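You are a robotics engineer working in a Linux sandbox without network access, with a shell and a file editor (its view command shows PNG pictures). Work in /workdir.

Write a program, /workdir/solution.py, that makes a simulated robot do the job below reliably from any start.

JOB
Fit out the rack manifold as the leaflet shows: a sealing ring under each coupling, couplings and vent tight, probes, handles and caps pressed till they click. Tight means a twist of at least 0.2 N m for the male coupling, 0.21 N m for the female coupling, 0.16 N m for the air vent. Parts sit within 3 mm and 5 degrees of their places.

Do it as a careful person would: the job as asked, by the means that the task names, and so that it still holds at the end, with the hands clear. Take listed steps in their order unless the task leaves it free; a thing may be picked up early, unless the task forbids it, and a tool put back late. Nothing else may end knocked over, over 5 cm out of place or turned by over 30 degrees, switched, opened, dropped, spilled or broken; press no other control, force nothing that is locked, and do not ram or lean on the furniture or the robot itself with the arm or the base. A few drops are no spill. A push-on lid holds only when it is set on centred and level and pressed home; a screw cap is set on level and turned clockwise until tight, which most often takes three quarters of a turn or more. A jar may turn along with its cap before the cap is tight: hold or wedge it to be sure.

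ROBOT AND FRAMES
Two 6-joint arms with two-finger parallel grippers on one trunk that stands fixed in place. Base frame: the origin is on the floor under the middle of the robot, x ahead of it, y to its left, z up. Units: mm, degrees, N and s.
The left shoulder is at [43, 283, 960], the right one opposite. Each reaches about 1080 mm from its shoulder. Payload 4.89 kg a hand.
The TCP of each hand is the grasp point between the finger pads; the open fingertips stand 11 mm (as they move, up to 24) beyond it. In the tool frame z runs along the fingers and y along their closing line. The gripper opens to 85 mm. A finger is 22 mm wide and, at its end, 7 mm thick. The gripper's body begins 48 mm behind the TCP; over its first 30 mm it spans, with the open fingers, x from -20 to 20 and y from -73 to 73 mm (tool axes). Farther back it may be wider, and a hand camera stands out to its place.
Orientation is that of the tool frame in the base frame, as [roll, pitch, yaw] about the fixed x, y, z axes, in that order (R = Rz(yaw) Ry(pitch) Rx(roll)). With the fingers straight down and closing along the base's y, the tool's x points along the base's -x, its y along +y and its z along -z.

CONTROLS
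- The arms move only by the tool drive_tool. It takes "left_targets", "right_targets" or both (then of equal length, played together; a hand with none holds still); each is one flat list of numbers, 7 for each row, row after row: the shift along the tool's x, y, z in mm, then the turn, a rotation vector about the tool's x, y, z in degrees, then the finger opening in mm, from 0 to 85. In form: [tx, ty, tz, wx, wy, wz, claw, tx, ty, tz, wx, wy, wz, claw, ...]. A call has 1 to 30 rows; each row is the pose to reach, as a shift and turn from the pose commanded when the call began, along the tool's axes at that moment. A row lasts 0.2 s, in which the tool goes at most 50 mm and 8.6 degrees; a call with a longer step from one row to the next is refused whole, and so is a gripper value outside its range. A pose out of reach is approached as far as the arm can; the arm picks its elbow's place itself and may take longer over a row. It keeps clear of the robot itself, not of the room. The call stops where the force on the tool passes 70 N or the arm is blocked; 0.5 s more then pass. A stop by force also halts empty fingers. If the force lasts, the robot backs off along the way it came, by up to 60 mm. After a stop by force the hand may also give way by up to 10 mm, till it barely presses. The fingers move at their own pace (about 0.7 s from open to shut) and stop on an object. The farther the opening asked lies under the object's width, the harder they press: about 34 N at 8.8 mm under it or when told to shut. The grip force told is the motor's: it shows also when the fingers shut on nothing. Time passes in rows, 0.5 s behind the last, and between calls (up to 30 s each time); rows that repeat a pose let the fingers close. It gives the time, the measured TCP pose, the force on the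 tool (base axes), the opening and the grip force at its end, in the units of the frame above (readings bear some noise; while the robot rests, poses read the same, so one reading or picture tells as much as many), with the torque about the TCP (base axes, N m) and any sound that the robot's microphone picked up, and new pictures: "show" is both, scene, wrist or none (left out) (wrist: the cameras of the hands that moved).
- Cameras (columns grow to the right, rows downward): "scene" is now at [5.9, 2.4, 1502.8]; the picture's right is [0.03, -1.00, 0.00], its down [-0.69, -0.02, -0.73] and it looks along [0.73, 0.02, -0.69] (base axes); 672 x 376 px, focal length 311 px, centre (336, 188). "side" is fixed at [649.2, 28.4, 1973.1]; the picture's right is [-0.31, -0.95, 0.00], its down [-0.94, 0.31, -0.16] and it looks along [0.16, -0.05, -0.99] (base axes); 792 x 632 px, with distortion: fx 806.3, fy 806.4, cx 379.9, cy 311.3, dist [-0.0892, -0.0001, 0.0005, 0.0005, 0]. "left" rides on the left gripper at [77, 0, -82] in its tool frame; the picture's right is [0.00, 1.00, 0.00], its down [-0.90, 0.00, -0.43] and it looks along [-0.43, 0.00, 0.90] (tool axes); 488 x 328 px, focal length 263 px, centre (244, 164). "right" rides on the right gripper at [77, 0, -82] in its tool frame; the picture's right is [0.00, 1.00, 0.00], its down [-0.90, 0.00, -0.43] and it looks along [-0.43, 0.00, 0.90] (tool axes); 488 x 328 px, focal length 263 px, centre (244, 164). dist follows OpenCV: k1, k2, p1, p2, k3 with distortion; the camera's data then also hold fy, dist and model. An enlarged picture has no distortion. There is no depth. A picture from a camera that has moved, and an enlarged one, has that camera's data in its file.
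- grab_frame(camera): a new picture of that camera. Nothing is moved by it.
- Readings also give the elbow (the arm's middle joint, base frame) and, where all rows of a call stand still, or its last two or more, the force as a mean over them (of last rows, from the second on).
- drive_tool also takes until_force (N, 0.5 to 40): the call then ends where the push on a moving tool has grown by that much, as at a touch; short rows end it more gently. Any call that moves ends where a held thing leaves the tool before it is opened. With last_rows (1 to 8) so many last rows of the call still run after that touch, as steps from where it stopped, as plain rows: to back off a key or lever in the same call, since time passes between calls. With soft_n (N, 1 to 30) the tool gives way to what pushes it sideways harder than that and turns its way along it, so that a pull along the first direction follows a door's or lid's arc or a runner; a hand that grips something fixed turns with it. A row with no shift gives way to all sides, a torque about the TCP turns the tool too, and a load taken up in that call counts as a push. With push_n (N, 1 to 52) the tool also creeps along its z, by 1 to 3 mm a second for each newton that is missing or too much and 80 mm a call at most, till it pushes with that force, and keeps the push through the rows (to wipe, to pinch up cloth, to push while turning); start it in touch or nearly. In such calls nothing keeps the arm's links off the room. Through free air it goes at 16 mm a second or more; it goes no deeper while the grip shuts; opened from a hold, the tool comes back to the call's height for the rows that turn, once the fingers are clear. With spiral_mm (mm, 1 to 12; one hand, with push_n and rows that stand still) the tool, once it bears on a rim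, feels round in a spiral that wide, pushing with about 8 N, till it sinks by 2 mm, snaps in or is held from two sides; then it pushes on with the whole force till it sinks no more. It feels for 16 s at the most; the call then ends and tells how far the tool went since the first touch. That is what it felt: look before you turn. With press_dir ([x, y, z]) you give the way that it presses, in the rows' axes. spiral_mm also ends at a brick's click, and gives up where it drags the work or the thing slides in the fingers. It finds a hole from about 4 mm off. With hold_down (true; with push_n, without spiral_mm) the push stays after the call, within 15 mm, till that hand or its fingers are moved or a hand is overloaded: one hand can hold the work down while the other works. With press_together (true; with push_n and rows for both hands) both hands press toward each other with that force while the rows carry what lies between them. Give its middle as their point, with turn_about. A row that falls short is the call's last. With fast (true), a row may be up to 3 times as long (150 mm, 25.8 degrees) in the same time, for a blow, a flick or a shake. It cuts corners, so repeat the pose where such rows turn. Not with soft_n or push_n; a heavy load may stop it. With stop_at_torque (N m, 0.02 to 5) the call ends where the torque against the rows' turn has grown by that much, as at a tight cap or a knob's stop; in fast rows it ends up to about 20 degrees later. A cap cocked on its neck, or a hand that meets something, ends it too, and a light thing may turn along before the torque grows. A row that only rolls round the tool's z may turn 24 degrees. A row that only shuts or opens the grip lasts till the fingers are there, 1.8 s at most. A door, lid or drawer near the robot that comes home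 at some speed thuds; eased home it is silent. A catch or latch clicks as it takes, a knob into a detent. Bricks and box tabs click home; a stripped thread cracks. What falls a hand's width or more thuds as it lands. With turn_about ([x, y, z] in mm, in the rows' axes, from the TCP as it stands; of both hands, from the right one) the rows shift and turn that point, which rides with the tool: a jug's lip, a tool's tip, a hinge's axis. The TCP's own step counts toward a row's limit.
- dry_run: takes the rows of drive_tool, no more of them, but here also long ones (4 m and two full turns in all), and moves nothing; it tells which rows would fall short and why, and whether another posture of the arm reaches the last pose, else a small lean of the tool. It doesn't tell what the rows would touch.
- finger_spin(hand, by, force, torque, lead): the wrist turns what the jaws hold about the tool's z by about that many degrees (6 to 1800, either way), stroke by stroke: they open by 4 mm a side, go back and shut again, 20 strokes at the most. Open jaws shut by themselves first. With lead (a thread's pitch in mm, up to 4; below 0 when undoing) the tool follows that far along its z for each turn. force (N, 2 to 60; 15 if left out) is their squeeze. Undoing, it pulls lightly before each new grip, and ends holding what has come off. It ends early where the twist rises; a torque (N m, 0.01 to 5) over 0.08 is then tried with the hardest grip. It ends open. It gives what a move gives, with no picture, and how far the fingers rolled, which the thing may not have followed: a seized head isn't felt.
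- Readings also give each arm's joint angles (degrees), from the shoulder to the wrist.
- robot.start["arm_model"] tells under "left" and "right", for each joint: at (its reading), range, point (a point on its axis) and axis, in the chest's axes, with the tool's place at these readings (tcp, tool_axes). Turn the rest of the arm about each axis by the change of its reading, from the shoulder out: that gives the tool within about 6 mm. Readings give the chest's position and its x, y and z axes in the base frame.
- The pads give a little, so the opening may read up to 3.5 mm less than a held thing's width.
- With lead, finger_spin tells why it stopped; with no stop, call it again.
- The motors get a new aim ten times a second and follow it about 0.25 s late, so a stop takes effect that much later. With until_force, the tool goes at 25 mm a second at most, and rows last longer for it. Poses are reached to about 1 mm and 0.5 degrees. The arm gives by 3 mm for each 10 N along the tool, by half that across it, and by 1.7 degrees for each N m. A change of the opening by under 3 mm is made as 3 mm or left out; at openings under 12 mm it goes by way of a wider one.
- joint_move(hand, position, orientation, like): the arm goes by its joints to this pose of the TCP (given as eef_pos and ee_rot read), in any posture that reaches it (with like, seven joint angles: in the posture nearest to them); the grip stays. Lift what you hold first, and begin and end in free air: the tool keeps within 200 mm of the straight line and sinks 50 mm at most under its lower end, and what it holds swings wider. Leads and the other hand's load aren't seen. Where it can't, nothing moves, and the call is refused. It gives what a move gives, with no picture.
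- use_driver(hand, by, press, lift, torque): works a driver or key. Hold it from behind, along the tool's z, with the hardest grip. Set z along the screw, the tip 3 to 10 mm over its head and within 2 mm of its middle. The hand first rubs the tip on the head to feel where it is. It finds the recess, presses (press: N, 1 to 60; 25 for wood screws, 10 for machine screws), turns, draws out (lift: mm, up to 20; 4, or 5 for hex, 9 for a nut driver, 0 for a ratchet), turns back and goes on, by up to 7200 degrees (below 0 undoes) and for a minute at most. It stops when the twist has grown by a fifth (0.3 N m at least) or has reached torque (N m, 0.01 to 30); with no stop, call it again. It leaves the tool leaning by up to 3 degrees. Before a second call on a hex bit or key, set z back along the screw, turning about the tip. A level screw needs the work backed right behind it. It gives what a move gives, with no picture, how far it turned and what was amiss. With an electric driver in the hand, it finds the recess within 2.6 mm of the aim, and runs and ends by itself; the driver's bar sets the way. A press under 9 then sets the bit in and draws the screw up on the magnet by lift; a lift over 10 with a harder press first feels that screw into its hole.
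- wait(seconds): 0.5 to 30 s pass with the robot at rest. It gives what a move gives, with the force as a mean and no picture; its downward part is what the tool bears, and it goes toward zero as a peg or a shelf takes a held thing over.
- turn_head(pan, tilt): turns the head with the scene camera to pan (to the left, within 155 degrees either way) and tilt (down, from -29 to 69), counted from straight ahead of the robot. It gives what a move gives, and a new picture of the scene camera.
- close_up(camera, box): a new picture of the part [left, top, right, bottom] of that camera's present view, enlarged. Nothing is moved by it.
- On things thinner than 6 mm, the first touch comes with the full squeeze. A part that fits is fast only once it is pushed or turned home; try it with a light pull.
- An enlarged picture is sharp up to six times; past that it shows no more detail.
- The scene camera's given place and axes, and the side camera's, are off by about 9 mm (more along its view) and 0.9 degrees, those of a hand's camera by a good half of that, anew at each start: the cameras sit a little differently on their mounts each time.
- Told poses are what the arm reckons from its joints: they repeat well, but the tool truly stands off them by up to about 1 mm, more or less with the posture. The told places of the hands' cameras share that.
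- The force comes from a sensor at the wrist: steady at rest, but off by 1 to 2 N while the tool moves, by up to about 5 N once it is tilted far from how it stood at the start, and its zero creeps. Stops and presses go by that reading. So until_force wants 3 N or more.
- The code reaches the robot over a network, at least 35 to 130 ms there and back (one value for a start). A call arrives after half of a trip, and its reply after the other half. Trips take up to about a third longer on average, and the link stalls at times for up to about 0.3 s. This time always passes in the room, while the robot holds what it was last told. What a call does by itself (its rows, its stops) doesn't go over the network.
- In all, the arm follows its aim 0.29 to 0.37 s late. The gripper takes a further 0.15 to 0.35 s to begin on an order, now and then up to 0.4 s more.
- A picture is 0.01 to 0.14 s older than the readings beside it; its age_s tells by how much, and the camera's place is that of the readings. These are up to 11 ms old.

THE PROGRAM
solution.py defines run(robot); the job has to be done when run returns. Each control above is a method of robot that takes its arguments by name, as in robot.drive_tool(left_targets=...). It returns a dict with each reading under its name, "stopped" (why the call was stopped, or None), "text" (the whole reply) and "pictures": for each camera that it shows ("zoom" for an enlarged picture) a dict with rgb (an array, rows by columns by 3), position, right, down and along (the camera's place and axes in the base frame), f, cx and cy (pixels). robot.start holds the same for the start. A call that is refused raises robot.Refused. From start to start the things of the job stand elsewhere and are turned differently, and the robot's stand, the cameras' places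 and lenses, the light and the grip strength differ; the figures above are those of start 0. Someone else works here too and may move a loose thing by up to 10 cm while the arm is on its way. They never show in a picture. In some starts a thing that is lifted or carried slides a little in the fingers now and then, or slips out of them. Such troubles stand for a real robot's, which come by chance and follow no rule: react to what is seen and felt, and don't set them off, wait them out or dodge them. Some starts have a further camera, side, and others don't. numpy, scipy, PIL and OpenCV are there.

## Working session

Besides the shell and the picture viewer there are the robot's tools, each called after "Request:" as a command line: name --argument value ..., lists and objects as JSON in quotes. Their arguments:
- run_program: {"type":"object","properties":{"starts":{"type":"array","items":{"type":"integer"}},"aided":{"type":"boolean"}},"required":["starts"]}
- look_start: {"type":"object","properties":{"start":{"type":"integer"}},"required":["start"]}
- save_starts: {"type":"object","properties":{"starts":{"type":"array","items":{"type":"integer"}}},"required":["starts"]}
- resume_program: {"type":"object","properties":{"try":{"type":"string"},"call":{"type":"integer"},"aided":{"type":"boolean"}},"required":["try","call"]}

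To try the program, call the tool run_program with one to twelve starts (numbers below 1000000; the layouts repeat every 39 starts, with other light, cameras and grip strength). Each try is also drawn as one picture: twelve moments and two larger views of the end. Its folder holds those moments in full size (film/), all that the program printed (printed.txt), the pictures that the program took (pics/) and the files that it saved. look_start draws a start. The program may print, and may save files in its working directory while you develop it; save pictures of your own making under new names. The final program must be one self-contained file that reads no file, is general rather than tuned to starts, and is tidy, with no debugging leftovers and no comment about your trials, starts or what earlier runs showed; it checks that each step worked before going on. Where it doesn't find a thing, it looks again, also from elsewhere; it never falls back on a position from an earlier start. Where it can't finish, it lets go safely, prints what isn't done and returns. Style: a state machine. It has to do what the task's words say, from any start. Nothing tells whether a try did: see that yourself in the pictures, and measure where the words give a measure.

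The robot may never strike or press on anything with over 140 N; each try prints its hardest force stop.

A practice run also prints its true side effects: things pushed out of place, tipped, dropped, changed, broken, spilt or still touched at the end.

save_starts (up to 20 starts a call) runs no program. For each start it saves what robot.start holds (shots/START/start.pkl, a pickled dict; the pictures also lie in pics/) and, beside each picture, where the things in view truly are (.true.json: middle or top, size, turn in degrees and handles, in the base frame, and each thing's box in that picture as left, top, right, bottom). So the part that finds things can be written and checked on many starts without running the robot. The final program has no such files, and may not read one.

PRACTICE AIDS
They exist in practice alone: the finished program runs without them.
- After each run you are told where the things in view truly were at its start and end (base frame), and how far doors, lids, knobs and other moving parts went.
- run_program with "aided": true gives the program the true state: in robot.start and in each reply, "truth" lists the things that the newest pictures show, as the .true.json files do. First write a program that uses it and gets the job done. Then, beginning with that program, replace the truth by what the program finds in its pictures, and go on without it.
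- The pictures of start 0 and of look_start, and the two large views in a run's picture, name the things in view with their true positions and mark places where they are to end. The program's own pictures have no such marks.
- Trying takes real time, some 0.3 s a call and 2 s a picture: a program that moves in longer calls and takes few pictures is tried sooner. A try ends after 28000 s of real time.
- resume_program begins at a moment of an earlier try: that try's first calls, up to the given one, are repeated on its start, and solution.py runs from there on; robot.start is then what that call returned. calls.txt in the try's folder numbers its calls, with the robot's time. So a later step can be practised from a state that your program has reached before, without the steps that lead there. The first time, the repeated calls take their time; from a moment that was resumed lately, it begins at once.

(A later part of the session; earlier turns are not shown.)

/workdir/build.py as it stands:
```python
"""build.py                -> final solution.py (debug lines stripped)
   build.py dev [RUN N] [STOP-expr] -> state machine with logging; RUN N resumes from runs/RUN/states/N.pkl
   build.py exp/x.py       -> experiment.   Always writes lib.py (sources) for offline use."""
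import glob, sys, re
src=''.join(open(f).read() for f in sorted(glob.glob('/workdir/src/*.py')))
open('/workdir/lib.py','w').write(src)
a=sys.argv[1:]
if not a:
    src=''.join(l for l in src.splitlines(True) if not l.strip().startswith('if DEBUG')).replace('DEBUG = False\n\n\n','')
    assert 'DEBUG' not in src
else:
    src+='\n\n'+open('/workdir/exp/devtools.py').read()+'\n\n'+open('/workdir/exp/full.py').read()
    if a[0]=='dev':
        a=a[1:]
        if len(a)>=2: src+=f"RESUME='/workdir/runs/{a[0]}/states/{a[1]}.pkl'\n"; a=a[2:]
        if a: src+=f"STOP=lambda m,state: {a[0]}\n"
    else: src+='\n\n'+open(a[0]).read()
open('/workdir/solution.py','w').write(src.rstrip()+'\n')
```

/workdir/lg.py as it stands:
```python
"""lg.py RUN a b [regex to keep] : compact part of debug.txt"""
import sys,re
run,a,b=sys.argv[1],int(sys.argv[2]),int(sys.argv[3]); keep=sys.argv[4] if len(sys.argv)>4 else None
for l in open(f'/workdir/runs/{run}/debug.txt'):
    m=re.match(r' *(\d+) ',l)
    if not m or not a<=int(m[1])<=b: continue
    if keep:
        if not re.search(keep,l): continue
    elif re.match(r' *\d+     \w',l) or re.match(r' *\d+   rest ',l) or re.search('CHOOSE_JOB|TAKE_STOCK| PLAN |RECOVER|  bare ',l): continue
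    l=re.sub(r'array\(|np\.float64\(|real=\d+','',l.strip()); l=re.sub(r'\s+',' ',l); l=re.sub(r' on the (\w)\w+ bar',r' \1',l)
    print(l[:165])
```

Request:
resume_program --try "039_start135" --call 904

```text
start 135: the program ran to its end; ended at 2088 s after 187 calls; force stops 0; side effects: none; picture: runs/041_start135/film.png
truly, at the start (base frame, mm): rack manifold middle [706.0, 76.0, 777.0], turned -153.0 degrees; small sealing ring middle [737.0, 373.0, 761.0], turned -99.0 degrees; large sealing ring middle [746.0, 427.0, 761.0], turned -99.0 degrees; small sealing ring middle [799.0, 363.0, 761.0], turned -99.0 degrees; large sealing ring middle [807.0, 417.0, 761.0], turned -99.0 degrees; male coupling middle [873.0, -119.0, 762.0], turned 103.0 degrees; small dust cap middle [944.0, -72.0, 750.0], turned 86.0 degrees; female coupling middle [933.0, 80.0, 754.0], turned -95.0 degrees; large dust cap middle [756.0, -300.0, 747.0], turned -1.0 degrees; temperature probe middle [634.0, 344.0, 749.0], turned 39.0 degrees; valve handle middle [648.0, 271.0, 747.0], turned -40.0 degrees; male coupling middle [925.0, 27.0, 752.0], turned -147.0 degrees; small dust cap middle [929.0, -170.0, 750.0], turned 30.0 degrees; female coupling middle [936.0, -296.0, 754.0], turned 139.0 degrees; large dust cap middle [864.0, -269.0, 757.0], turned 17.0 degrees; temperature probe middle [845.0, 343.0, 759.0], turned 128.0 degrees
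truly, at the end (base frame, mm): rack manifold middle [581.0, 117.0, 777.0], turned -153.0 degrees; small sealing ring middle [587.0, 168.0, 806.0], turned -153.0 degrees; large sealing ring middle [567.0, 63.0, 806.0], turned 167.0 degrees; small sealing ring middle [625.0, 92.0, 806.0], turned -110.0 degrees; large sealing ring middle [529.0, 137.0, 806.0], turned -171.0 degrees; male coupling middle [587.0, 167.0, 825.0], turned -93.0 degrees; small dust cap middle [944.0, -72.0, 750.0], turned 86.0 degrees; female coupling middle [529.0, 138.0, 827.0], turned -40.0 degrees; large dust cap middle [756.0, -300.0, 747.0], turned -1.0 degrees; temperature probe middle [523.0, 40.0, 822.0], turned 76.0 degrees; valve handle middle [656.0, 202.0, 812.0], turned 27.0 degrees; male coupling middle [625.0, 92.0, 825.0], turned -52.0 degrees; small dust cap middle [929.0, -170.0, 750.0], turned 30.0 degrees; female coupling middle [567.0, 63.0, 827.0], turned 15.0 degrees; large dust cap middle [864.0, -269.0, 757.0], turned 17.0 degrees; temperature probe middle [485.0, 115.0, 822.0], turned -162.0 degrees
left: ['red small cap on the return bar', 'blue small cap on the supply bar', 'red large cap on the return bar'] setbacks 0
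```

```bash
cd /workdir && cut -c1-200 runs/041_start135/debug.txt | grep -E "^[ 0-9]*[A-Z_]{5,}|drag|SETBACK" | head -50
```

```text
 908 SPOT_MANIFOLD left  t=1821 real=0
 908 CHOOSE_JOB left  t=1821 real=0
 908 LOCATE left red handle on the return bar t=1821 real=0
 914 SHIFT_MANIFOLD left  t=1825 real=5
 914   drag [-70. -70.   0.] tilt 7 left [-119.    -42.     46.91] []
 927 CHOOSE_JOB left  t=1856 real=67
 927 LOCATE left red handle on the return bar t=1856 real=67
 933 MOVE_PART left  t=1862 real=71
 951 CHOOSE_JOB left  t=1892 real=92
 951 LOCATE left red handle on the return bar t=1892 real=92
 984 FEEL_SEAT left red handle on the return bar t=1934 real=137
 990 PRESS left  t=1945 real=145
 991 CHECK_HOME left  t=1946 real=146
 998 CHOOSE_JOB left  t=1958 real=156
 998 LOCATE left blue handle on the supply bar t=1958 real=156
1004 MOVE_PART left  t=1962 real=160
1021 CHOOSE_JOB left  t=1987 real=177
1021 LOCATE left blue handle on the supply bar t=1987 real=177
1027 MOVE_PART left  t=1992 real=181
1043 CHOOSE_JOB left  t=2018 real=199
1043 LOCATE left blue handle on the supply bar t=2018 real=199
1073 FEEL_SEAT left blue handle on the supply bar t=2060 real=249
1079 PRESS left  t=2069 real=255
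1084 CHECK_HOME left  t=2076 real=265
1091 CHOOSE_JOB left  t=2088 real=276
```

View /workdir/runs/041_start135/film.png

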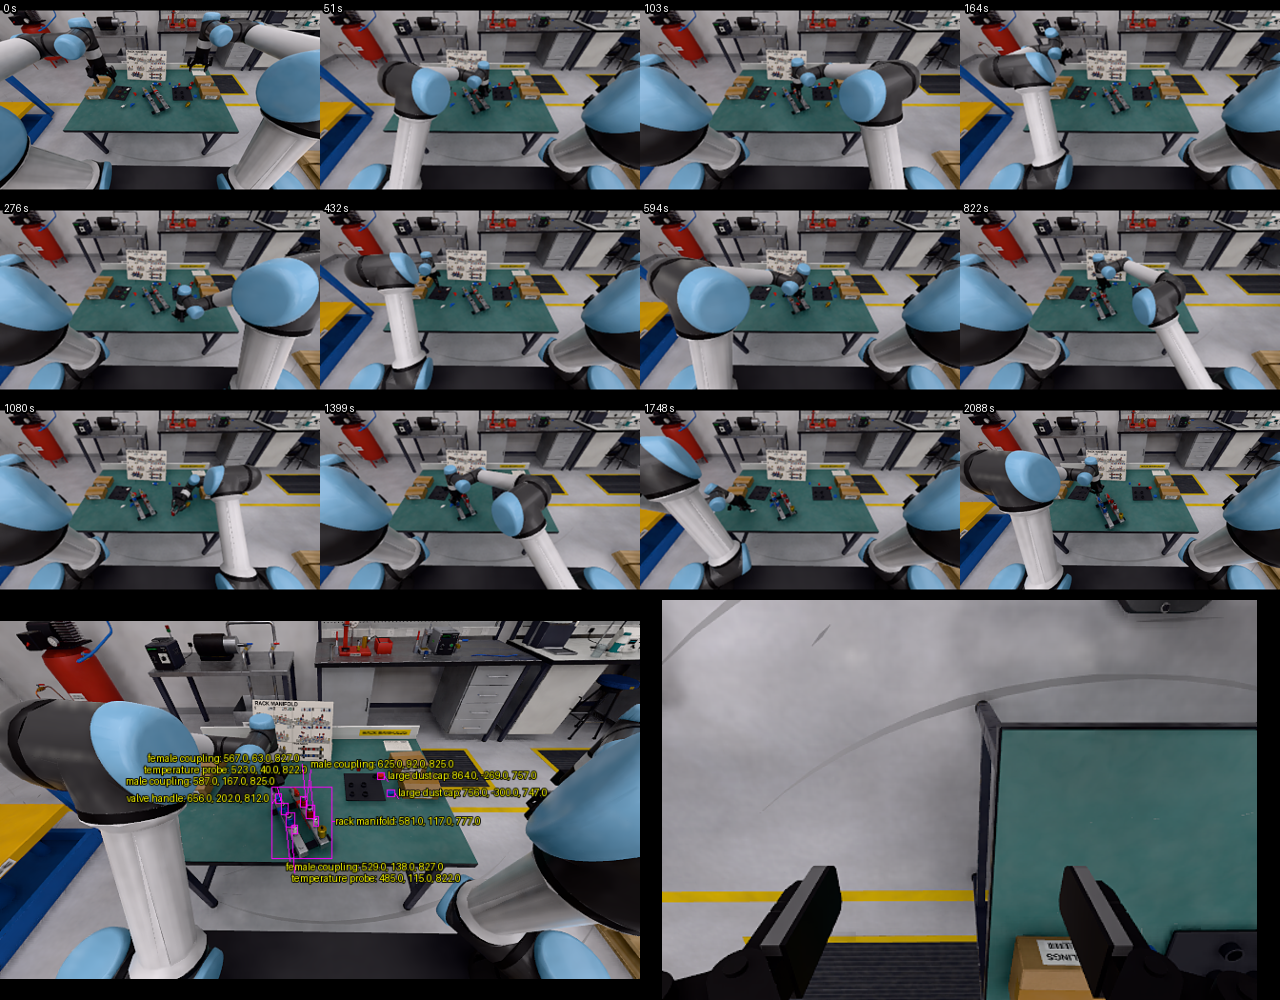

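```bash
cd /workdir && cp -r src exp/src_042 && python3 build.py dev && tail -3 solution.py | cut -c1-150 && python3 namecheck.py | tail -3 | cut -c1-200
```

```text
            m.arm.park()
        except Setback as e: log('RESPOT failed',e)
    print('left:',[str(j) for j in m.jobs if not j.done][:3],'setbacks',m.setbacks)
unused methods ['calibrate', 'check_home', 'check_ring', 'choose_job', 'feel_place', 'feel_seat', 'feel_table', 'finish', 'fit', 'locate', 'move_part', 'plan', 'recover', 'screw', 'search', 'shift_man
unknown attrs ['ALL_SETBACKS', 'JOB_MOVES', 'JOB_SETBACKS', 'JOB_TRIES', 'ROWS', 'ROW_DEGREES', 'ROW_MM']
unused attrs []
```

Request:
run_program --starts '[99,100,101,102,103,104,105,106,107,108,109,110]'

```text
start 99: the program ran to its end; ended at 2396 s after 1347 calls; force stops 0; side effects: none; picture: runs/042_start99/film.png
truly, at the start (base frame, mm): rack manifold middle [890.0, 117.0, 777.0], turned -90.0 degrees; small sealing ring middle [787.0, 381.0, 761.0], turned -90.0 degrees; large sealing ring middle [787.0, 436.0, 761.0], turned -90.0 degrees; small sealing ring middle [849.0, 381.0, 761.0], turned -90.0 degrees; large sealing ring middle [849.0, 436.0, 761.0], turned -90.0 degrees; male coupling middle [1026.0, -9.0, 752.0], turned -155.0 degrees; small dust cap middle [741.0, 52.0, 750.0], turned 122.0 degrees; female coupling middle [1015.0, -214.0, 759.0], turned 122.0 degrees; large dust cap middle [936.0, -261.0, 757.0], turned -159.0 degrees; temperature probe middle [1038.0, 360.0, 749.0], turned -91.0 degrees; valve handle middle [745.0, 275.0, 747.0], turned 125.0 degrees; male coupling middle [763.0, 117.0, 752.0], turned 93.0 degrees; small dust cap middle [704.0, -22.0, 750.0], turned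 46.0 degrees; female coupling middle [864.0, -304.0, 754.0], turned 54.0 degrees; large dust cap middle [1037.0, -98.0, 747.0], turned 19.0 degrees; temperature probe middle [755.0, 199.0, 749.0], turned -53.0 degrees
truly, at the end (base frame, mm): rack manifold middle [801.0, 78.0, 777.0], turned -89.0 degrees; small sealing ring middle [759.0, 105.0, 806.0], turned -91.0 degrees; large sealing ring middle [759.0, 40.0, 806.0], turned 169.0 degrees; small sealing ring middle [843.0, 107.0, 806.0], turned -97.0 degrees; large sealing ring middle [844.0, 42.0, 806.0], turned -169.0 degrees; male coupling middle [759.0, 105.0, 825.0], turned 31.0 degrees; small dust cap middle [759.0, 105.0, 848.0], turned 130.0 degrees; female coupling middle [760.0, 40.0, 827.0], turned 80.0 degrees; large dust cap middle [760.0, 40.0, 855.0], turned 169.0 degrees; temperature probe middle [844.0, -8.0, 822.0], turned 116.0 degrees; valve handle middle [758.0, 182.0, 812.0], turned 91.0 degrees; male coupling middle [843.0, 107.0, 825.0], turned -18.0 degrees; small dust cap middle [843.0, 107.0, 848.0], turned 33.0 degrees; female coupling middle [844.0, 42.0, 827.0], turned 96.0 degrees; large dust cap middle [844.0, 42.0, 855.0], turned 150.0 degrees; temperature probe middle [760.0, -10.0, 822.0], turned 179.0 degrees
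left: [] setbacks 0

start 100: the program ran to its end; ended at 2162 s after 1190 calls; force stops 1, the hardest at 70 N; side effects: none; picture: runs/042_start100/film.png
truly, at the start (base frame, mm): rack manifold middle [792.0, 69.0, 777.0], turned -90.0 degrees; small sealing ring middle [768.0, 297.0, 761.0], turned -82.0 degrees; large sealing ring middle [760.0, 351.0, 761.0], turned -82.0 degrees; small sealing ring middle [829.0, 305.0, 761.0], turned -82.0 degrees; large sealing ring middle [822.0, 360.0, 761.0], turned -82.0 degrees; male coupling middle [962.0, 3.0, 752.0], turned -151.0 degrees; small dust cap middle [924.0, 87.0, 750.0], turned -133.0 degrees; female coupling middle [759.0, -123.0, 758.0], turned 64.0 degrees; large dust cap middle [941.0, -207.0, 747.0], turned -57.0 degrees; temperature probe middle [652.0, 319.0, 749.0], turned -112.0 degrees; valve handle middle [655.0, 419.0, 747.0], turned 57.0 degrees; male coupling middle [880.0, -342.0, 752.0], turned 156.0 degrees; small dust cap middle [658.0, -153.0, 750.0], turned 175.0 degrees; female coupling middle [675.0, -58.0, 754.0], turned -45.0 degrees; large dust cap middle [745.0, -286.0, 757.0], turned 26.0 degrees; temperature probe middle [792.0, 410.0, 759.0], turned 179.0 degrees
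truly, at the end (base frame, mm): rack manifold middle [792.0, 69.0, 777.0], turned -90.0 degrees; small sealing ring middle [750.0, 97.0, 806.0], turned -70.0 degrees; large sealing ring middle [750.0, 32.0, 806.0], turned -56.0 degrees; small sealing ring middle [834.0, 97.0, 806.0], turned -64.0 degrees; large sealing ring middle [834.0, 32.0, 806.0], turned -60.0 degrees; male coupling middle [750.0, 97.0, 825.0], turned 14.0 degrees; small dust cap middle [750.0, 97.0, 848.0], turned -174.0 degrees; female coupling middle [750.0, 32.0, 827.0], turned -40.0 degrees; large dust cap middle [750.0, 32.0, 855.0], turned -88.0 degrees; temperature probe middle [834.0, -18.0, 822.0], turned 177.0 degrees; valve handle middle [749.0, 174.0, 812.0], turned -90.0 degrees; male coupling middle [834.0, 97.0, 825.0], turned 39.0 degrees; small dust cap middle [834.0, 97.0, 848.0], turned -117.0 degrees; female coupling middle [834.0, 32.0, 827.0], turned -100.0 degrees; large dust cap middle [834.0, 32.0, 855.0], turned -9.0 degrees; temperature probe middle [750.0, -18.0, 822.0], turned -176.0 degrees
left: [] setbacks 0

start 101: the program ran to its end; ended at 2433 s after 1361 calls; force stops 0; side effects: none; picture: runs/042_start101/film.png
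truly, at the start (base frame, mm): rack manifold middle [840.0, 17.0, 777.0], turned -90.0 degrees; small sealing ring middle [816.0, 257.0, 761.0], turned -86.0 degrees; large sealing ring middle [812.0, 312.0, 761.0], turned -86.0 degrees; small sealing ring middle [878.0, 262.0, 761.0], turned -86.0 degrees; large sealing ring middle [874.0, 317.0, 761.0], turned -86.0 degrees; male coupling middle [985.0, -375.0, 752.0], turned -99.0 degrees; small dust cap middle [580.0, -214.0, 750.0], turned 156.0 degrees; female coupling middle [825.0, -386.0, 764.0], turned -138.0 degrees; large dust cap middle [729.0, -363.0, 753.0], turned -151.0 degrees; temperature probe middle [970.0, 86.0, 749.0], turned 26.0 degrees; valve handle middle [708.0, 240.0, 747.0], turned -141.0 degrees; male coupling middle [727.0, -295.0, 754.0], turned 91.0 degrees; small dust cap middle [714.0, -148.0, 750.0], turned 60.0 degrees; female coupling middle [714.0, -14.0, 754.0], turned 164.0 degrees; large dust cap middle [878.0, -315.0, 757.0], turned -26.0 degrees; temperature probe middle [892.0, 373.0, 759.0], turned -35.0 degrees
truly, at the end (base frame, mm): rack manifold middle [804.0, 16.0, 777.0], turned -90.0 degrees; small sealing ring middle [846.0, 44.0, 806.0], turned -92.0 degrees; large sealing ring middle [846.0, -21.0, 806.0], turned -127.0 degrees; small sealing ring middle [762.0, 44.0, 806.0], turned -93.0 degrees; large sealing ring middle [762.0, -21.0, 806.0], turned -63.0 degrees; male coupling middle [762.0, 44.0, 825.0], turned -70.0 degrees; small dust cap middle [762.0, 44.0, 848.0], turned 176.0 degrees; female coupling middle [762.0, -21.0, 827.0], turned -81.0 degrees; large dust cap middle [762.0, -21.0, 855.0], turned -151.0 degrees; temperature probe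 middle [846.0, -71.0, 822.0], turned -171.0 degrees; valve handle middle [762.0, 121.0, 812.0], turned -90.0 degrees; male coupling middle [846.0, 44.0, 825.0], turned 10.0 degrees; small dust cap middle [846.0, 44.0, 848.0], turned 110.0 degrees; female coupling middle [846.0, -21.0, 827.0], turned 8.0 degrees; large dust cap middle [846.0, -21.0, 855.0], turned -48.0 degrees; temperature probe middle [762.0, -71.0, 822.0], turned -179.0 degrees
left: [] setbacks 1

start 102: the program ran to its end; ended at 2364 s after 1367 calls; force stops 1, the hardest at 70 N; side effects: none; picture: runs/042_start102/film.png
truly, at the start (base frame, mm): rack manifold middle [768.0, -32.0, 777.0], turned 179.0 degrees; small sealing ring middle [738.0, 145.0, 761.0], turned -90.0 degrees; large sealing ring middle [738.0, 200.0, 761.0], turned -90.0 degrees; small sealing ring middle [800.0, 145.0, 761.0], turned -90.0 degrees; large sealing ring middle [800.0, 200.0, 761.0], turned -90.0 degrees; male coupling middle [706.0, -414.0, 752.0], turned 98.0 degrees; small dust cap middle [623.0, -433.0, 750.0], turned 75.0 degrees; female coupling middle [600.0, -264.0, 764.0], turned 18.0 degrees; large dust cap middle [648.0, -204.0, 757.0], turned -112.0 degrees; temperature probe middle [679.0, 196.0, 749.0], turned -162.0 degrees; valve handle middle [664.0, 138.0, 747.0], turned 15.0 degrees; male coupling middle [879.0, -263.0, 752.0], turned -12.0 degrees; small dust cap middle [745.0, -236.0, 760.0], turned -118.0 degrees; female coupling middle [802.0, -360.0, 756.0], turned 18.0 degrees; large dust cap middle [619.0, -364.0, 757.0], turned -99.0 degrees; temperature probe middle [701.0, 341.0, 749.0], turned -91.0 degrees
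truly, at the end (base frame, mm): rack manifold middle [715.0, 110.0, 777.0], turned -177.0 degrees; small sealing ring middle [741.0, 153.0, 806.0], turned -66.0 degrees; large sealing ring middle [680.0, 65.0, 806.0], turned -86.0 degrees; small sealing ring middle [745.0, 69.0, 806.0], turned -75.0 degrees; large sealing ring middle [675.0, 150.0, 806.0], turned -107.0 degrees; male coupling middle [740.0, 153.0, 825.0], turned 178.0 degrees; small dust cap middle [740.0, 153.0, 848.0], turned 35.0 degrees; female coupling middle [675.0, 150.0, 827.0], turned 163.0 degrees; large dust cap middle [675.0, 150.0, 855.0], turned -142.0 degrees; temperature probe middle [630.0, 63.0, 822.0], turned -55.0 degrees; valve handle middle [817.0, 157.0, 812.0], turned 3.0 degrees; male coupling middle [745.0, 69.0, 825.0], turned 30.0 degrees; small dust cap middle [745.0, 69.0, 848.0], turned -129.0 degrees; female coupling middle [680.0, 66.0, 827.0], turned 23.0 degrees; large dust cap middle [680.0, 66.0, 855.0], turned -150.0 degrees; temperature probe middle [626.0, 147.0, 822.0], turned -159.0 degrees
left: [] setbacks 1

start 103: the program ran to its end; ended at 2410 s after 1644 calls; force stops 0; side effects: none; picture: runs/042_start103/film.png
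truly, at the start (base frame, mm): rack manifold middle [790.0, 17.0, 777.0], turned -90.0 degrees; small sealing ring middle [724.0, 239.0, 761.0], turned -89.0 degrees; large sealing ring middle [723.0, 294.0, 761.0], turned -89.0 degrees; small sealing ring middle [786.0, 241.0, 761.0], turned -89.0 degrees; large sealing ring middle [785.0, 296.0, 761.0], turned -89.0 degrees; male coupling middle [659.0, 70.0, 752.0], turned 16.0 degrees; small dust cap middle [951.0, -153.0, 750.0], turned -123.0 degrees; female coupling middle [672.0, -157.0, 754.0], turned -33.0 degrees; large dust cap middle [905.0, -335.0, 754.0], turned 18.0 degrees; temperature probe middle [905.0, 45.0, 749.0], turned 49.0 degrees; valve handle middle [932.0, 252.0, 747.0], turned -31.0 degrees; male coupling middle [796.0, -389.0, 752.0], turned 168.0 degrees; small dust cap middle [934.0, -15.0, 750.0], turned 144.0 degrees; female coupling middle [839.0, -181.0, 761.0], turned 90.0 degrees; large dust cap middle [602.0, -211.0, 747.0], turned -77.0 degrees; temperature probe middle [729.0, 414.0, 749.0], turned -176.0 degrees
truly, at the end (base frame, mm): rack manifold middle [790.0, 17.0, 777.0], turned -90.0 degrees; small sealing ring middle [747.0, 45.0, 806.0], turned -71.0 degrees; large sealing ring middle [723.0, 294.0, 761.0], turned -89.0 degrees; small sealing ring middle [831.0, 45.0, 806.0], turned -119.0 degrees; large sealing ring middle [958.0, 20.0, 741.0], turned 25.0 degrees; male coupling middle [748.0, 45.0, 825.0], turned -108.0 degrees; small dust cap middle [748.0, 45.0, 848.0], turned 163.0 degrees; female coupling middle [672.0, -157.0, 754.0], turned -33.0 degrees; large dust cap middle [905.0, -335.0, 754.0], turned 18.0 degrees; temperature probe middle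 [832.0, -70.0, 822.0], turned -173.0 degrees; valve handle middle [748.0, 122.0, 812.0], turned -91.0 degrees; male coupling middle [832.0, 45.0, 825.0], turned 159.0 degrees; small dust cap middle [832.0, 45.0, 848.0], turned -100.0 degrees; female coupling middle [839.0, -181.0, 761.0], turned 90.0 degrees; large dust cap middle [602.0, -211.0, 747.0], turned -77.0 degrees; temperature probe middle [748.0, -70.0, 822.0], turned -173.0 degrees
left: ['orange large ring on the return bar', 'orange large ring on the supply bar', 'red female coupling on the return bar'] setbacks 25

start 104: the program ran to its end; ended at 2356 s after 1291 calls; force stops 0; side effects: none; picture: runs/042_start104/film.png
truly, at the start (base frame, mm): rack manifold middle [678.0, 74.0, 777.0], turned -35.0 degrees; small sealing ring middle [698.0, 324.0, 761.0], turned -100.0 degrees; large sealing ring middle [708.0, 378.0, 761.0], turned -100.0 degrees; small sealing ring middle [759.0, 313.0, 761.0], turned -100.0 degrees; large sealing ring middle [769.0, 367.0, 761.0], turned -100.0 degrees; male coupling middle [814.0, -322.0, 752.0], turned 92.0 degrees; small dust cap middle [935.0, 35.0, 750.0], turned -54.0 degrees; female coupling middle [695.0, -312.0, 754.0], turned 45.0 degrees; large dust cap middle [906.0, -37.0, 747.0], turned -55.0 degrees; temperature probe middle [914.0, 152.0, 749.0], turned 104.0 degrees; valve handle middle [937.0, 265.0, 747.0], turned 5.0 degrees; male coupling middle [762.0, -124.0, 758.0], turned 94.0 degrees; small dust cap middle [620.0, -123.0, 750.0], turned 130.0 degrees; female coupling middle [851.0, -217.0, 764.0], turned 59.0 degrees; large dust cap middle [972.0, -186.0, 747.0], turned 34.0 degrees; temperature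 probe middle [823.0, 448.0, 759.0], turned 91.0 degrees
truly, at the end (base frame, mm): rack manifold middle [678.0, 73.0, 777.0], turned -35.0 degrees; small sealing ring middle [680.0, 124.0, 806.0], turned -132.0 degrees; large sealing ring middle [684.0, 18.0, 806.0], turned -72.0 degrees; small sealing ring middle [631.0, 55.0, 806.0], turned -171.0 degrees; large sealing ring middle [733.0, 86.0, 806.0], turned -157.0 degrees; male coupling middle [631.0, 56.0, 825.0], turned 55.0 degrees; small dust cap middle [631.0, 56.0, 848.0], turned -2.0 degrees; female coupling middle [684.0, 18.0, 827.0], turned -20.0 degrees; large dust cap middle [684.0, 18.0, 855.0], turned -99.0 degrees; temperature probe middle [773.0, 57.0, 822.0], turned 55.0 degrees; valve handle middle [568.0, 100.0, 812.0], turned -36.0 degrees; male coupling middle [680.0, 124.0, 825.0], turned 128.0 degrees; small dust cap middle [680.0, 124.0, 848.0], turned -172.0 degrees; female coupling middle [733.0, 86.0, 827.0], turned 66.0 degrees; large dust cap middle [733.0, 86.0, 855.0], turned 6.0 degrees; temperature probe middle [725.0, -11.0, 822.0], turned 33.0 degrees
left: [] setbacks 1

start 105: the program ran to its end; ended at 2258 s after 1232 calls; force stops 0; side effects: none; picture: runs/042_start105/film.png
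truly, at the start (base frame, mm): rack manifold middle [716.0, 15.0, 777.0], turned 146.0 degrees; small sealing ring middle [739.0, 244.0, 761.0], turned -91.0 degrees; large sealing ring middle [740.0, 299.0, 761.0], turned -91.0 degrees; small sealing ring middle [801.0, 243.0, 761.0], turned -91.0 degrees; large sealing ring middle [802.0, 298.0, 761.0], turned -91.0 degrees; male coupling middle [937.0, -319.0, 752.0], turned 119.0 degrees; small dust cap middle [596.0, -215.0, 750.0], turned -81.0 degrees; female coupling middle [925.0, -241.0, 754.0], turned 77.0 degrees; large dust cap middle [602.0, -408.0, 747.0], turned 141.0 degrees; temperature probe middle [866.0, 379.0, 759.0], turned 116.0 degrees; valve handle middle [947.0, 313.0, 747.0], turned 23.0 degrees; male coupling middle [652.0, -198.0, 752.0], turned -121.0 degrees; small dust cap middle [974.0, 68.0, 750.0], turned -48.0 degrees; female coupling middle [721.0, -225.0, 764.0], turned -96.0 degrees; large dust cap middle [843.0, -204.0, 757.0], turned -46.0 degrees; temperature probe middle [675.0, 299.0, 749.0], turned -81.0 degrees
truly, at the end (base frame, mm): rack manifold middle [716.0, 14.0, 777.0], turned 147.0 degrees; small sealing ring middle [716.0, -36.0, 806.0], turned 57.0 degrees; large sealing ring middle [662.0, 0.0, 806.0], turned -66.0 degrees; small sealing ring middle [763.0, 33.0, 806.0], turned -76.0 degrees; large sealing ring middle [708.0, 70.0, 806.0], turned -68.0 degrees; male coupling middle [763.0, 34.0, 825.0], turned 39.0 degrees; small dust cap middle [763.0, 34.0, 848.0], turned -25.0 degrees; female coupling middle [708.0, 70.0, 827.0], turned -11.0 degrees; large dust cap middle [708.0, 70.0, 855.0], turned -162.0 degrees; temperature probe middle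 [667.0, 97.0, 821.0], turned 59.0 degrees; valve handle middle [827.0, -9.0, 812.0], turned 146.0 degrees; male coupling middle [716.0, -36.0, 825.0], turned 111.0 degrees; small dust cap middle [716.0, -36.0, 848.0], turned -111.0 degrees; female coupling middle [662.0, 0.0, 827.0], turned 124.0 degrees; large dust cap middle [662.0, 0.0, 855.0], turned -26.0 degrees; temperature probe middle [620.0, 27.0, 822.0], turned 45.0 degrees
left: [] setbacks 2

start 106: the program ran to its end; ended at 2432 s after 1272 calls; force stops 0; side effects: none; picture: runs/042_start106/film.png
truly, at the start (base frame, mm): rack manifold middle [797.0, 110.0, 777.0], turned -89.0 degrees; small sealing ring middle [686.0, 367.0, 761.0], turned -101.0 degrees; large sealing ring middle [697.0, 421.0, 761.0], turned -101.0 degrees; small sealing ring middle [747.0, 355.0, 761.0], turned -101.0 degrees; large sealing ring middle [757.0, 409.0, 761.0], turned -101.0 degrees; male coupling middle [647.0, -86.0, 752.0], turned 100.0 degrees; small dust cap middle [887.0, -253.0, 760.0], turned -1.0 degrees; female coupling middle [756.0, -302.0, 754.0], turned 117.0 degrees; large dust cap middle [853.0, -154.0, 757.0], turned -28.0 degrees; temperature probe middle [800.0, 471.0, 759.0], turned -92.0 degrees; valve handle middle [918.0, 198.0, 747.0], turned -86.0 degrees; male coupling middle [641.0, -239.0, 752.0], turned -86.0 degrees; small dust cap middle [926.0, -255.0, 750.0], turned -77.0 degrees; female coupling middle [925.0, 66.0, 754.0], turned -110.0 degrees; large dust cap middle [934.0, -41.0, 747.0], turned -94.0 degrees; temperature probe middle [617.0, 416.0, 749.0], turned -50.0 degrees
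truly, at the end (base frame, mm): rack manifold middle [797.0, 112.0, 777.0], turned -89.0 degrees; small sealing ring middle [754.0, 140.0, 806.0], turned -158.0 degrees; large sealing ring middle [755.0, 74.0, 806.0], turned -175.0 degrees; small sealing ring middle [839.0, 140.0, 806.0], turned -77.0 degrees; large sealing ring middle [840.0, 76.0, 806.0], turned -74.0 degrees; male coupling middle [755.0, 139.0, 825.0], turned -89.0 degrees; small dust cap middle [755.0, 139.0, 848.0], turned 40.0 degrees; female coupling middle [756.0, 74.0, 827.0], turned 128.0 degrees; large dust cap middle [756.0, 74.0, 855.0], turned 2.0 degrees; temperature probe middle [841.0, 26.0, 822.0], turned 179.0 degrees; valve handle middle [753.0, 216.0, 812.0], turned -89.0 degrees; male coupling middle [839.0, 141.0, 825.0], turned 45.0 degrees; small dust cap middle [839.0, 141.0, 848.0], turned 29.0 degrees; female coupling middle [840.0, 76.0, 827.0], turned -110.0 degrees; large dust cap middle [840.0, 76.0, 855.0], turned -116.0 degrees; temperature probe middle [757.0, 24.0, 822.0], turned -83.0 degrees
left: [] setbacks 0

start 107: the program ran to its end; ended at 2724 s after 1541 calls; force stops 0; side effects: none; picture: runs/042_start107/film.png
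truly, at the start (base frame, mm): rack manifold middle [649.0, 5.0, 777.0], turned 23.0 degrees; small sealing ring middle [722.0, 224.0, 761.0], turned -88.0 degrees; large sealing ring middle [720.0, 279.0, 761.0], turned -88.0 degrees; small sealing ring middle [784.0, 226.0, 761.0], turned -88.0 degrees; large sealing ring middle [782.0, 281.0, 761.0], turned -88.0 degrees; male coupling middle [928.0, -218.0, 752.0], turned 27.0 degrees; small dust cap middle [865.0, 25.0, 750.0], turned 85.0 degrees; female coupling middle [648.0, -347.0, 754.0], turned -36.0 degrees; large dust cap middle [713.0, -372.0, 754.0], turned -165.0 degrees; temperature probe middle [943.0, 253.0, 749.0], turned -135.0 degrees; valve handle middle [700.0, 423.0, 747.0], turned 0.0 degrees; male coupling middle [868.0, -206.0, 762.0], turned 5.0 degrees; small dust cap middle [978.0, -185.0, 750.0], turned -13.0 degrees; female coupling middle [657.0, -229.0, 754.0], turned 146.0 degrees; large dust cap middle [767.0, -361.0, 757.0], turned -169.0 degrees; temperature probe middle [823.0, 350.0, 759.0], turned -114.0 degrees
truly, at the end (base frame, mm): rack manifold middle [739.0, -108.0, 777.0], turned 26.0 degrees; small sealing ring middle [695.0, -81.0, 806.0], turned -63.0 degrees; large sealing ring middle [754.0, -54.0, 806.0], turned -72.0 degrees; small sealing ring middle [731.0, -157.0, 806.0], turned -66.0 degrees; large sealing ring middle [790.0, -129.0, 806.0], turned -119.0 degrees; male coupling middle [732.0, -157.0, 825.0], turned 125.0 degrees; small dust cap middle [732.0, -157.0, 848.0], turned 47.0 degrees; female coupling middle [790.0, -129.0, 827.0], turned 19.0 degrees; large dust cap middle [790.0, -129.0, 855.0], turned 10.0 degrees; temperature probe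 middle [799.0, -32.0, 822.0], turned 96.0 degrees; valve handle middle [662.0, -191.0, 812.0], turned 26.0 degrees; male coupling middle [695.0, -82.0, 825.0], turned -55.0 degrees; small dust cap middle [695.0, -82.0, 848.0], turned 59.0 degrees; female coupling middle [754.0, -54.0, 827.0], turned 102.0 degrees; large dust cap middle [754.0, -54.0, 855.0], turned 160.0 degrees; temperature probe middle [835.0, -108.0, 821.0], turned 58.0 degrees
left: [] setbacks 8

start 108: the program ran to its end; ended at 2266 s after 1291 calls; force stops 0; side effects: none; picture: runs/042_start108/film.png
truly, at the start (base frame, mm): rack manifold middle [673.0, 42.0, 777.0], turned -17.0 degrees; small sealing ring middle [728.0, 261.0, 761.0], turned -93.0 degrees; large sealing ring middle [731.0, 316.0, 761.0], turned -93.0 degrees; small sealing ring middle [790.0, 257.0, 761.0], turned -93.0 degrees; large sealing ring middle [793.0, 312.0, 761.0], turned -93.0 degrees; male coupling middle [917.0, -304.0, 752.0], turned 86.0 degrees; small dust cap middle [807.0, -128.0, 750.0], turned -123.0 degrees; female coupling middle [672.0, -145.0, 754.0], turned 81.0 degrees; large dust cap middle [699.0, -291.0, 755.0], turned -62.0 degrees; temperature probe middle [797.0, 390.0, 759.0], turned 82.0 degrees; valve handle middle [930.0, 216.0, 747.0], turned 119.0 degrees; male coupling middle [945.0, -75.0, 752.0], turned -92.0 degrees; small dust cap middle [914.0, -206.0, 750.0], turned 90.0 degrees; female coupling middle [737.0, -137.0, 754.0], turned -98.0 degrees; large dust cap middle [926.0, -387.0, 747.0], turned 131.0 degrees; temperature probe middle [896.0, 295.0, 751.0], turned -5.0 degrees
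truly, at the end (base frame, mm): rack manifold middle [672.0, 42.0, 777.0], turned -17.0 degrees; small sealing ring middle [658.0, 90.0, 806.0], turned -75.0 degrees; large sealing ring middle [720.0, 70.0, 806.0], turned -145.0 degrees; small sealing ring middle [633.0, 10.0, 806.0], turned -113.0 degrees; large sealing ring middle [695.0, -9.0, 806.0], turned -175.0 degrees; male coupling middle [633.0, 10.0, 825.0], turned -25.0 degrees; small dust cap middle [633.0, 10.0, 848.0], turned -136.0 degrees; female coupling middle [695.0, -10.0, 827.0], turned -48.0 degrees; large dust cap middle [695.0, -10.0, 855.0], turned -68.0 degrees; temperature probe middle [743.0, -25.0, 822.0], turned -101.0 degrees; valve handle middle [560.0, 33.0, 812.0], turned -16.0 degrees; male coupling middle [658.0, 90.0, 825.0], turned 54.0 degrees; small dust cap middle [658.0, 90.0, 848.0], turned -37.0 degrees; female coupling middle [720.0, 70.0, 827.0], turned -93.0 degrees; large dust cap middle [720.0, 70.0, 855.0], turned -177.0 degrees; temperature probe middle [768.0, 56.0, 822.0], turned -105.0 degrees
left: [] setbacks 0

start 109: the program ran to its end; ended at 2446 s after 1461 calls; force stops 0; side effects: none; picture: runs/042_start109/film.png
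truly, at the start (base frame, mm): rack manifold middle [790.0, 17.0, 777.0], turned -90.0 degrees; small sealing ring middle [779.0, 234.0, 761.0], turned -82.0 degrees; large sealing ring middle [771.0, 289.0, 761.0], turned -82.0 degrees; small sealing ring middle [840.0, 242.0, 761.0], turned -82.0 degrees; large sealing ring middle [833.0, 297.0, 761.0], turned -82.0 degrees; male coupling middle [683.0, -300.0, 753.0], turned 157.0 degrees; small dust cap middle [873.0, -304.0, 760.0], turned -134.0 degrees; female coupling middle [725.0, -248.0, 764.0], turned -88.0 degrees; large dust cap middle [978.0, -294.0, 747.0], turned -52.0 degrees; temperature probe middle [904.0, -19.0, 749.0], turned -144.0 degrees; valve handle middle [735.0, 357.0, 757.0], turned 111.0 degrees; male coupling middle [661.0, -370.0, 752.0], turned -64.0 degrees; small dust cap middle [594.0, -29.0, 750.0], turned 17.0 degrees; female coupling middle [913.0, -133.0, 754.0], turned -6.0 degrees; large dust cap middle [726.0, -360.0, 757.0], turned -122.0 degrees; temperature probe middle [822.0, 353.0, 759.0], turned -57.0 degrees
truly, at the end (base frame, mm): rack manifold middle [790.0, 17.0, 777.0], turned -90.0 degrees; small sealing ring middle [832.0, 44.0, 806.0], turned -68.0 degrees; large sealing ring middle [832.0, -20.0, 806.0], turned -135.0 degrees; small sealing ring middle [748.0, 45.0, 806.0], turned -62.0 degrees; large sealing ring middle [748.0, -20.0, 806.0], turned -161.0 degrees; male coupling middle [748.0, 45.0, 825.0], turned 161.0 degrees; small dust cap middle [748.0, 45.0, 848.0], turned -173.0 degrees; female coupling middle [748.0, -20.0, 827.0], turned -23.0 degrees; large dust cap middle [748.0, -20.0, 855.0], turned 71.0 degrees; temperature probe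 middle [832.0, -70.0, 822.0], turned 176.0 degrees; valve handle middle [748.0, 122.0, 812.0], turned -90.0 degrees; male coupling middle [832.0, 45.0, 825.0], turned 94.0 degrees; small dust cap middle [832.0, 45.0, 848.0], turned -14.0 degrees; female coupling middle [832.0, -20.0, 827.0], turned 5.0 degrees; large dust cap middle [832.0, -20.0, 855.0], turned -94.0 degrees; temperature probe middle [748.0, -70.0, 822.0], turned -179.0 degrees
left: [] setbacks 5

start 110: the program ran to its end; ended at 2363 s after 1348 calls; force stops 0; side effects: none; picture: runs/042_start110/film.png
truly, at the start (base frame, mm): rack manifold middle [712.0, -102.0, 777.0], turned 176.0 degrees; small sealing ring middle [740.0, 141.0, 761.0], turned -91.0 degrees; large sealing ring middle [741.0, 196.0, 761.0], turned -91.0 degrees; small sealing ring middle [802.0, 140.0, 761.0], turned -91.0 degrees; large sealing ring middle [803.0, 195.0, 761.0], turned -91.0 degrees; male coupling middle [668.0, -508.0, 752.0], turned -138.0 degrees; small dust cap middle [943.0, -295.0, 750.0], turned -177.0 degrees; female coupling middle [869.0, -242.0, 754.0], turned 14.0 degrees; large dust cap middle [1016.0, -361.0, 747.0], turned -90.0 degrees; temperature probe middle [742.0, 75.0, 749.0], turned 3.0 degrees; valve handle middle [874.0, 179.0, 757.0], turned -175.0 degrees; male coupling middle [788.0, -488.0, 756.0], turned -90.0 degrees; small dust cap middle [863.0, -324.0, 760.0], turned 151.0 degrees; female coupling middle [773.0, -403.0, 764.0], turned -88.0 degrees; large dust cap middle [1007.0, -484.0, 747.0], turned 48.0 degrees; temperature probe middle [660.0, 137.0, 749.0], turned -33.0 degrees
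truly, at the end (base frame, mm): rack manifold middle [711.0, -101.0, 777.0], turned 176.0 degrees; small sealing ring middle [736.0, -145.0, 806.0], turned -72.0 degrees; large sealing ring middle [671.0, -141.0, 806.0], turned -159.0 degrees; small sealing ring middle [742.0, -61.0, 806.0], turned -71.0 degrees; large sealing ring middle [677.0, -57.0, 806.0], turned -160.0 degrees; male coupling middle [742.0, -61.0, 825.0], turned -53.0 degrees; small dust cap middle [742.0, -61.0, 848.0], turned -107.0 degrees; female coupling middle [677.0, -57.0, 827.0], turned 22.0 degrees; large dust cap middle [677.0, -57.0, 855.0], turned -84.0 degrees; temperature probe middle [621.0, -137.0, 822.0], turned 109.0 degrees; valve handle middle [818.0, -66.0, 812.0], turned 176.0 degrees; male coupling middle [736.0, -145.0, 825.0], turned 38.0 degrees; small dust cap middle [736.0, -145.0, 848.0], turned -158.0 degrees; female coupling middle [671.0, -141.0, 827.0], turned -88.0 degrees; large dust cap middle [671.0, -141.0, 855.0], turned 136.0 degrees; temperature probe middle [627.0, -53.0, 822.0], turned 174.0 degrees
left: [] setbacks 0
```

```bash
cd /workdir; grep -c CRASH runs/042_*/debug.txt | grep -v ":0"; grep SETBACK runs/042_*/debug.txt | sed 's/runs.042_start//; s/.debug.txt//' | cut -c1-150
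```

```text
101: 431 SETBACK FIT orange large ring on the return bar | the fingers did not close on the orange large ring
102:1190 SETBACK FEEL_SEAT red large cap on the return bar | the red large cap on the return bar does not sit in its place
103: 348 SETBACK FIT orange large ring on the return bar | the left arm was stopped: stopped in row 8 (left hand): the held thing left the tool; the c
103: 434 SETBACK PLAN orange large ring on the return bar | there is no way to get at the orange large ring
103: 440 SETBACK PLAN orange large ring on the return bar | there is no way to get at the orange large ring
103: 503 SETBACK PLAN orange large ring on the return bar | there is no way to get at the orange large ring
103: 509 SETBACK PLAN orange large ring on the return bar | there is no way to get at the orange large ring
103: 515 SETBACK PLAN orange large ring on the return bar | there is no way to get at the orange large ring
103: 580 SETBACK PLAN orange large ring on the return bar | there is no way to get at the orange large ring
103: 586 SETBACK PLAN orange large ring on the return bar | there is no way to get at the orange large ring
103: 592 SETBACK PLAN orange large ring on the return bar | there is no way to get at the orange large ring
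103: 653 SETBACK PLAN orange large ring on the return bar | there is no way to get at the orange large ring
103: 659 SETBACK PLAN orange large ring on the return bar | there is no way to get at the orange large ring
103: 665 SETBACK PLAN orange large ring on the return bar | there is no way to get at the orange large ring
103: 726 SETBACK PLAN orange large ring on the supply bar | there is no way to get at the orange large ring
103: 732 SETBACK PLAN orange large ring on the supply bar | there is no way to get at the orange large ring
103: 738 SETBACK PLAN orange large ring on the supply bar | there is no way to get at the orange large ring
103: 799 SETBACK PLAN orange large ring on the supply bar | there is no way to get at the orange large ring
103: 805 SETBACK PLAN orange large ring on the supply bar | there is no way to get at the orange large ring
103: 811 SETBACK PLAN orange large ring on the supply bar | there is no way to get at the orange large ring
103: 872 SETBACK PLAN orange large ring on the supply bar | there is no way to get at the orange large ring
103: 878 SETBACK PLAN orange large ring on the supply bar | there is no way to get at the orange large ring
103: 884 SETBACK PLAN orange large ring on the supply bar | there is no way to get at the orange large ring
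103: 945 SETBACK PLAN orange large ring on the supply bar | there is no way to get at the orange large ring
103: 951 SETBACK PLAN orange large ring on the supply bar | there is no way to get at the orange large ring
103: 957 SETBACK PLAN orange large ring on the supply bar | there is no way to get at the orange large ring
103:1023 SETBACK MOVE_PART red male coupling on the return bar | the fingers met something on their way to the red male coupling
104:1055 SETBACK MOVE_PART blue small cap on the supply bar | the blue small cap is not where it was
105: 271 SETBACK FIT green small ring on the return bar | the left arm was stopped: stopped in row 7 (left hand): the held thing left the tool; the co
105: 948 SETBACK FIT blue handle on the supply bar | the right arm was stopped: stopped in row 3 (right hand): the held thing left the tool; the comma
107: 787 SETBACK MOVE_PART red handle on the return bar | the left arm was stopped: stopped in row 8 (left hand): the held thing left the tool; the co
107:1089 SETBACK FEEL_SEAT red large cap on the return bar | the red large cap on the return bar does not sit in its place
107:1134 SETBACK MOVE_PART red large cap on the return bar | the red large cap is not where it was
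107:1143 SETBACK MOVE_PART red large cap on the return bar | the red large cap is not where it was
107:1353 SETBACK PRESS blue large cap on the supply bar | the blue large cap on the supply bar has not clicked
107:1375 SETBACK PRESS blue large cap on the supply bar | the blue large cap on the supply bar has not clicked
107:1398 SETBACK PRESS blue large cap on the supply bar | the blue large cap on the supply bar has not clicked
107:1475 SETBACK MOVE_PART blue large cap on the supply bar | the blue large cap is stuck
109: 459 SETBACK FIT red male coupling on the return bar | the left arm was stopped: stopped in row 3 (left hand): the held thing left the tool; the c
109: 483 SETBACK MOVE_PART red male coupling on the return bar | the left arm was stopped: stopped in row 3 (left hand): the held thing left the tool;
109: 763 SETBACK FIT brass air vent on the return bar | the right arm was stopped: stopped in row 6 (right hand): the held thing left the tool; the co
109:1302 SETBACK FIT red large cap on the return bar | the right arm was stopped: stopped in row 4 (right hand): the held thing left the tool; the com
109:1439 SETBACK PRESS blue large cap on the supply bar | the blue large cap on the supply bar has not clicked
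```

```bash
cd /workdir && python3 lg.py 042_start103 330 445 | cut -c1-220 | head -60
```

```text
332 located orange large ring ([783.6 , 295.53, 761.52]), [-0., 0., 1.]), 0.78)
332 FIT left t=418 
334 place orange large ring r [ 0.8 -0.19 0. ] q 0.92
336 pre-grasp orange large ring q 0.95 seen 1.00 moved 0.5 turn 0.0
339 support drop 10.4 error 0.1
344 grip orange large ring width 28.4 of 29 force 17.1 tilt 0 cost 0.3 patch on pad [ 0. 0. -2.4] miss [ 0.4 -0.05 -0.6 ]
347 in hand orange large ring q 0.82 near 0.85 far 0.85 shift 0.2 [-0.07 0.02 -0.14] axis [-0. 0. -0.]
348 SETBACK FIT orange large ring r | the left arm was stopped: stopped in row 8 (left hand): the held thing left the tool; the commanded pose is now the measured on
348 SEARCH left t=443 
362 identify [957.23 21.42 746.12] [('orange large ring', 0.93), 0.99))]
362 cap end red small cap side 1 facing 0.98 ratio 1.00
362 ends white probe 0.72 0.17 q 0.68 0.62
362 LOCATE left orange large ring r t=452 
372 cap end red small cap side 1 facing 0.98 ratio 1.00
372 ends white probe 0.73 0.19 q 0.65 0.57
372 located orange large ring ([957.47, 20.56, 741.52]), [ 0., -0., 1.]), 0.85)
372 moves left False None None
372 moves right False None None
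372 moves left True None None
372 moves right True None None
381 cap end red small cap side 1 facing 1.00 ratio 1.00
381 ends white probe 0.74 0.26 q 0.64 0.60
381 moves left False 1.7 None
381 MOVE_PART left t=463 
383 pre-grasp red small cap q 0.97 seen 1.00 moved 0.4 turn 0.0
387 grip red small cap width 20.9 of 21 force 30.2 tilt 20 cost 1.7 patch on pad [-6. -0. -6.] miss [-0.07 -0.47 -0.11]
390 in hand red small cap q 0.81 near 0.95 far 0.95 shift 0.5 [-0.9 0.06 0.4 ] axis [0.45 0.31 0.17]
392 in hand red small cap q 0.75 near 0.91 far 0.91 shift 0.6 [-0.96 0.08 0.42] axis [0.43 0.25 0.16]
394 set down red small cap True dz 0.1 F [-0.4 -0.8 0.7] tilt 20 [499.57 -0.41 769.05]
397 LOCATE left orange large ring r t=487 
405 ends white probe 0.75 0.25 q 0.65 0.61
405 located orange large ring ([957.75, 21.05, 741.52]), [0., 0., 1.]), 0.92)
405 moves left False None None
405 moves right False None None
405 moves left True None None
405 moves right True None None
413 ends white probe 0.79 0.25 q 0.68 0.67
413 moves left False None 0.7
413 MOVE_PART left t=498 
415 pre-grasp white probe q 0.66 seen 1.00 moved 0.3 turn 0.7
418 grip white probe width 17.6 of 18 force 30.6 tilt 10 cost 0.7 patch on pad [ 2. -0. -4.5] miss [-0.04 -0.21 -0.04]
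421 in hand white probe q 0.28 near 0.37 far 0.37 shift 1.0 [-0.91 0.06 0.25] axis [ 0.2 -0.15 -1.18]
423 in hand white probe q 0.21 near 0.31 far 0.31 shift 1.4 [-1.35 0.05 0.57] axis [ 0.27 -0.23 -1.69]
425 set down white probe True dz -0.1 F [1.1 1. 0.4] tilt 10 [560.48 179.68 768.11]
428 LOCATE left orange large ring r t=523 
434 located orange large ring ([957.71, 21.03, 741.52]), [0., 0., 1.]), 0.92)
434 moves left False None None
434 moves right False None None
434 moves left True None None
434 moves right True None None
434 LOCATE left orange large ring r t=531 
440 located orange large ring ([957.44, 20.71, 741.52]), [-0., -0., 1.]), 0.9)
440 moves left False None None
440 moves right False None None
440 moves left True None None
440 moves right True None None
440 SPOT_MANIFOLD left t=536 
443 scene score 0.51
```

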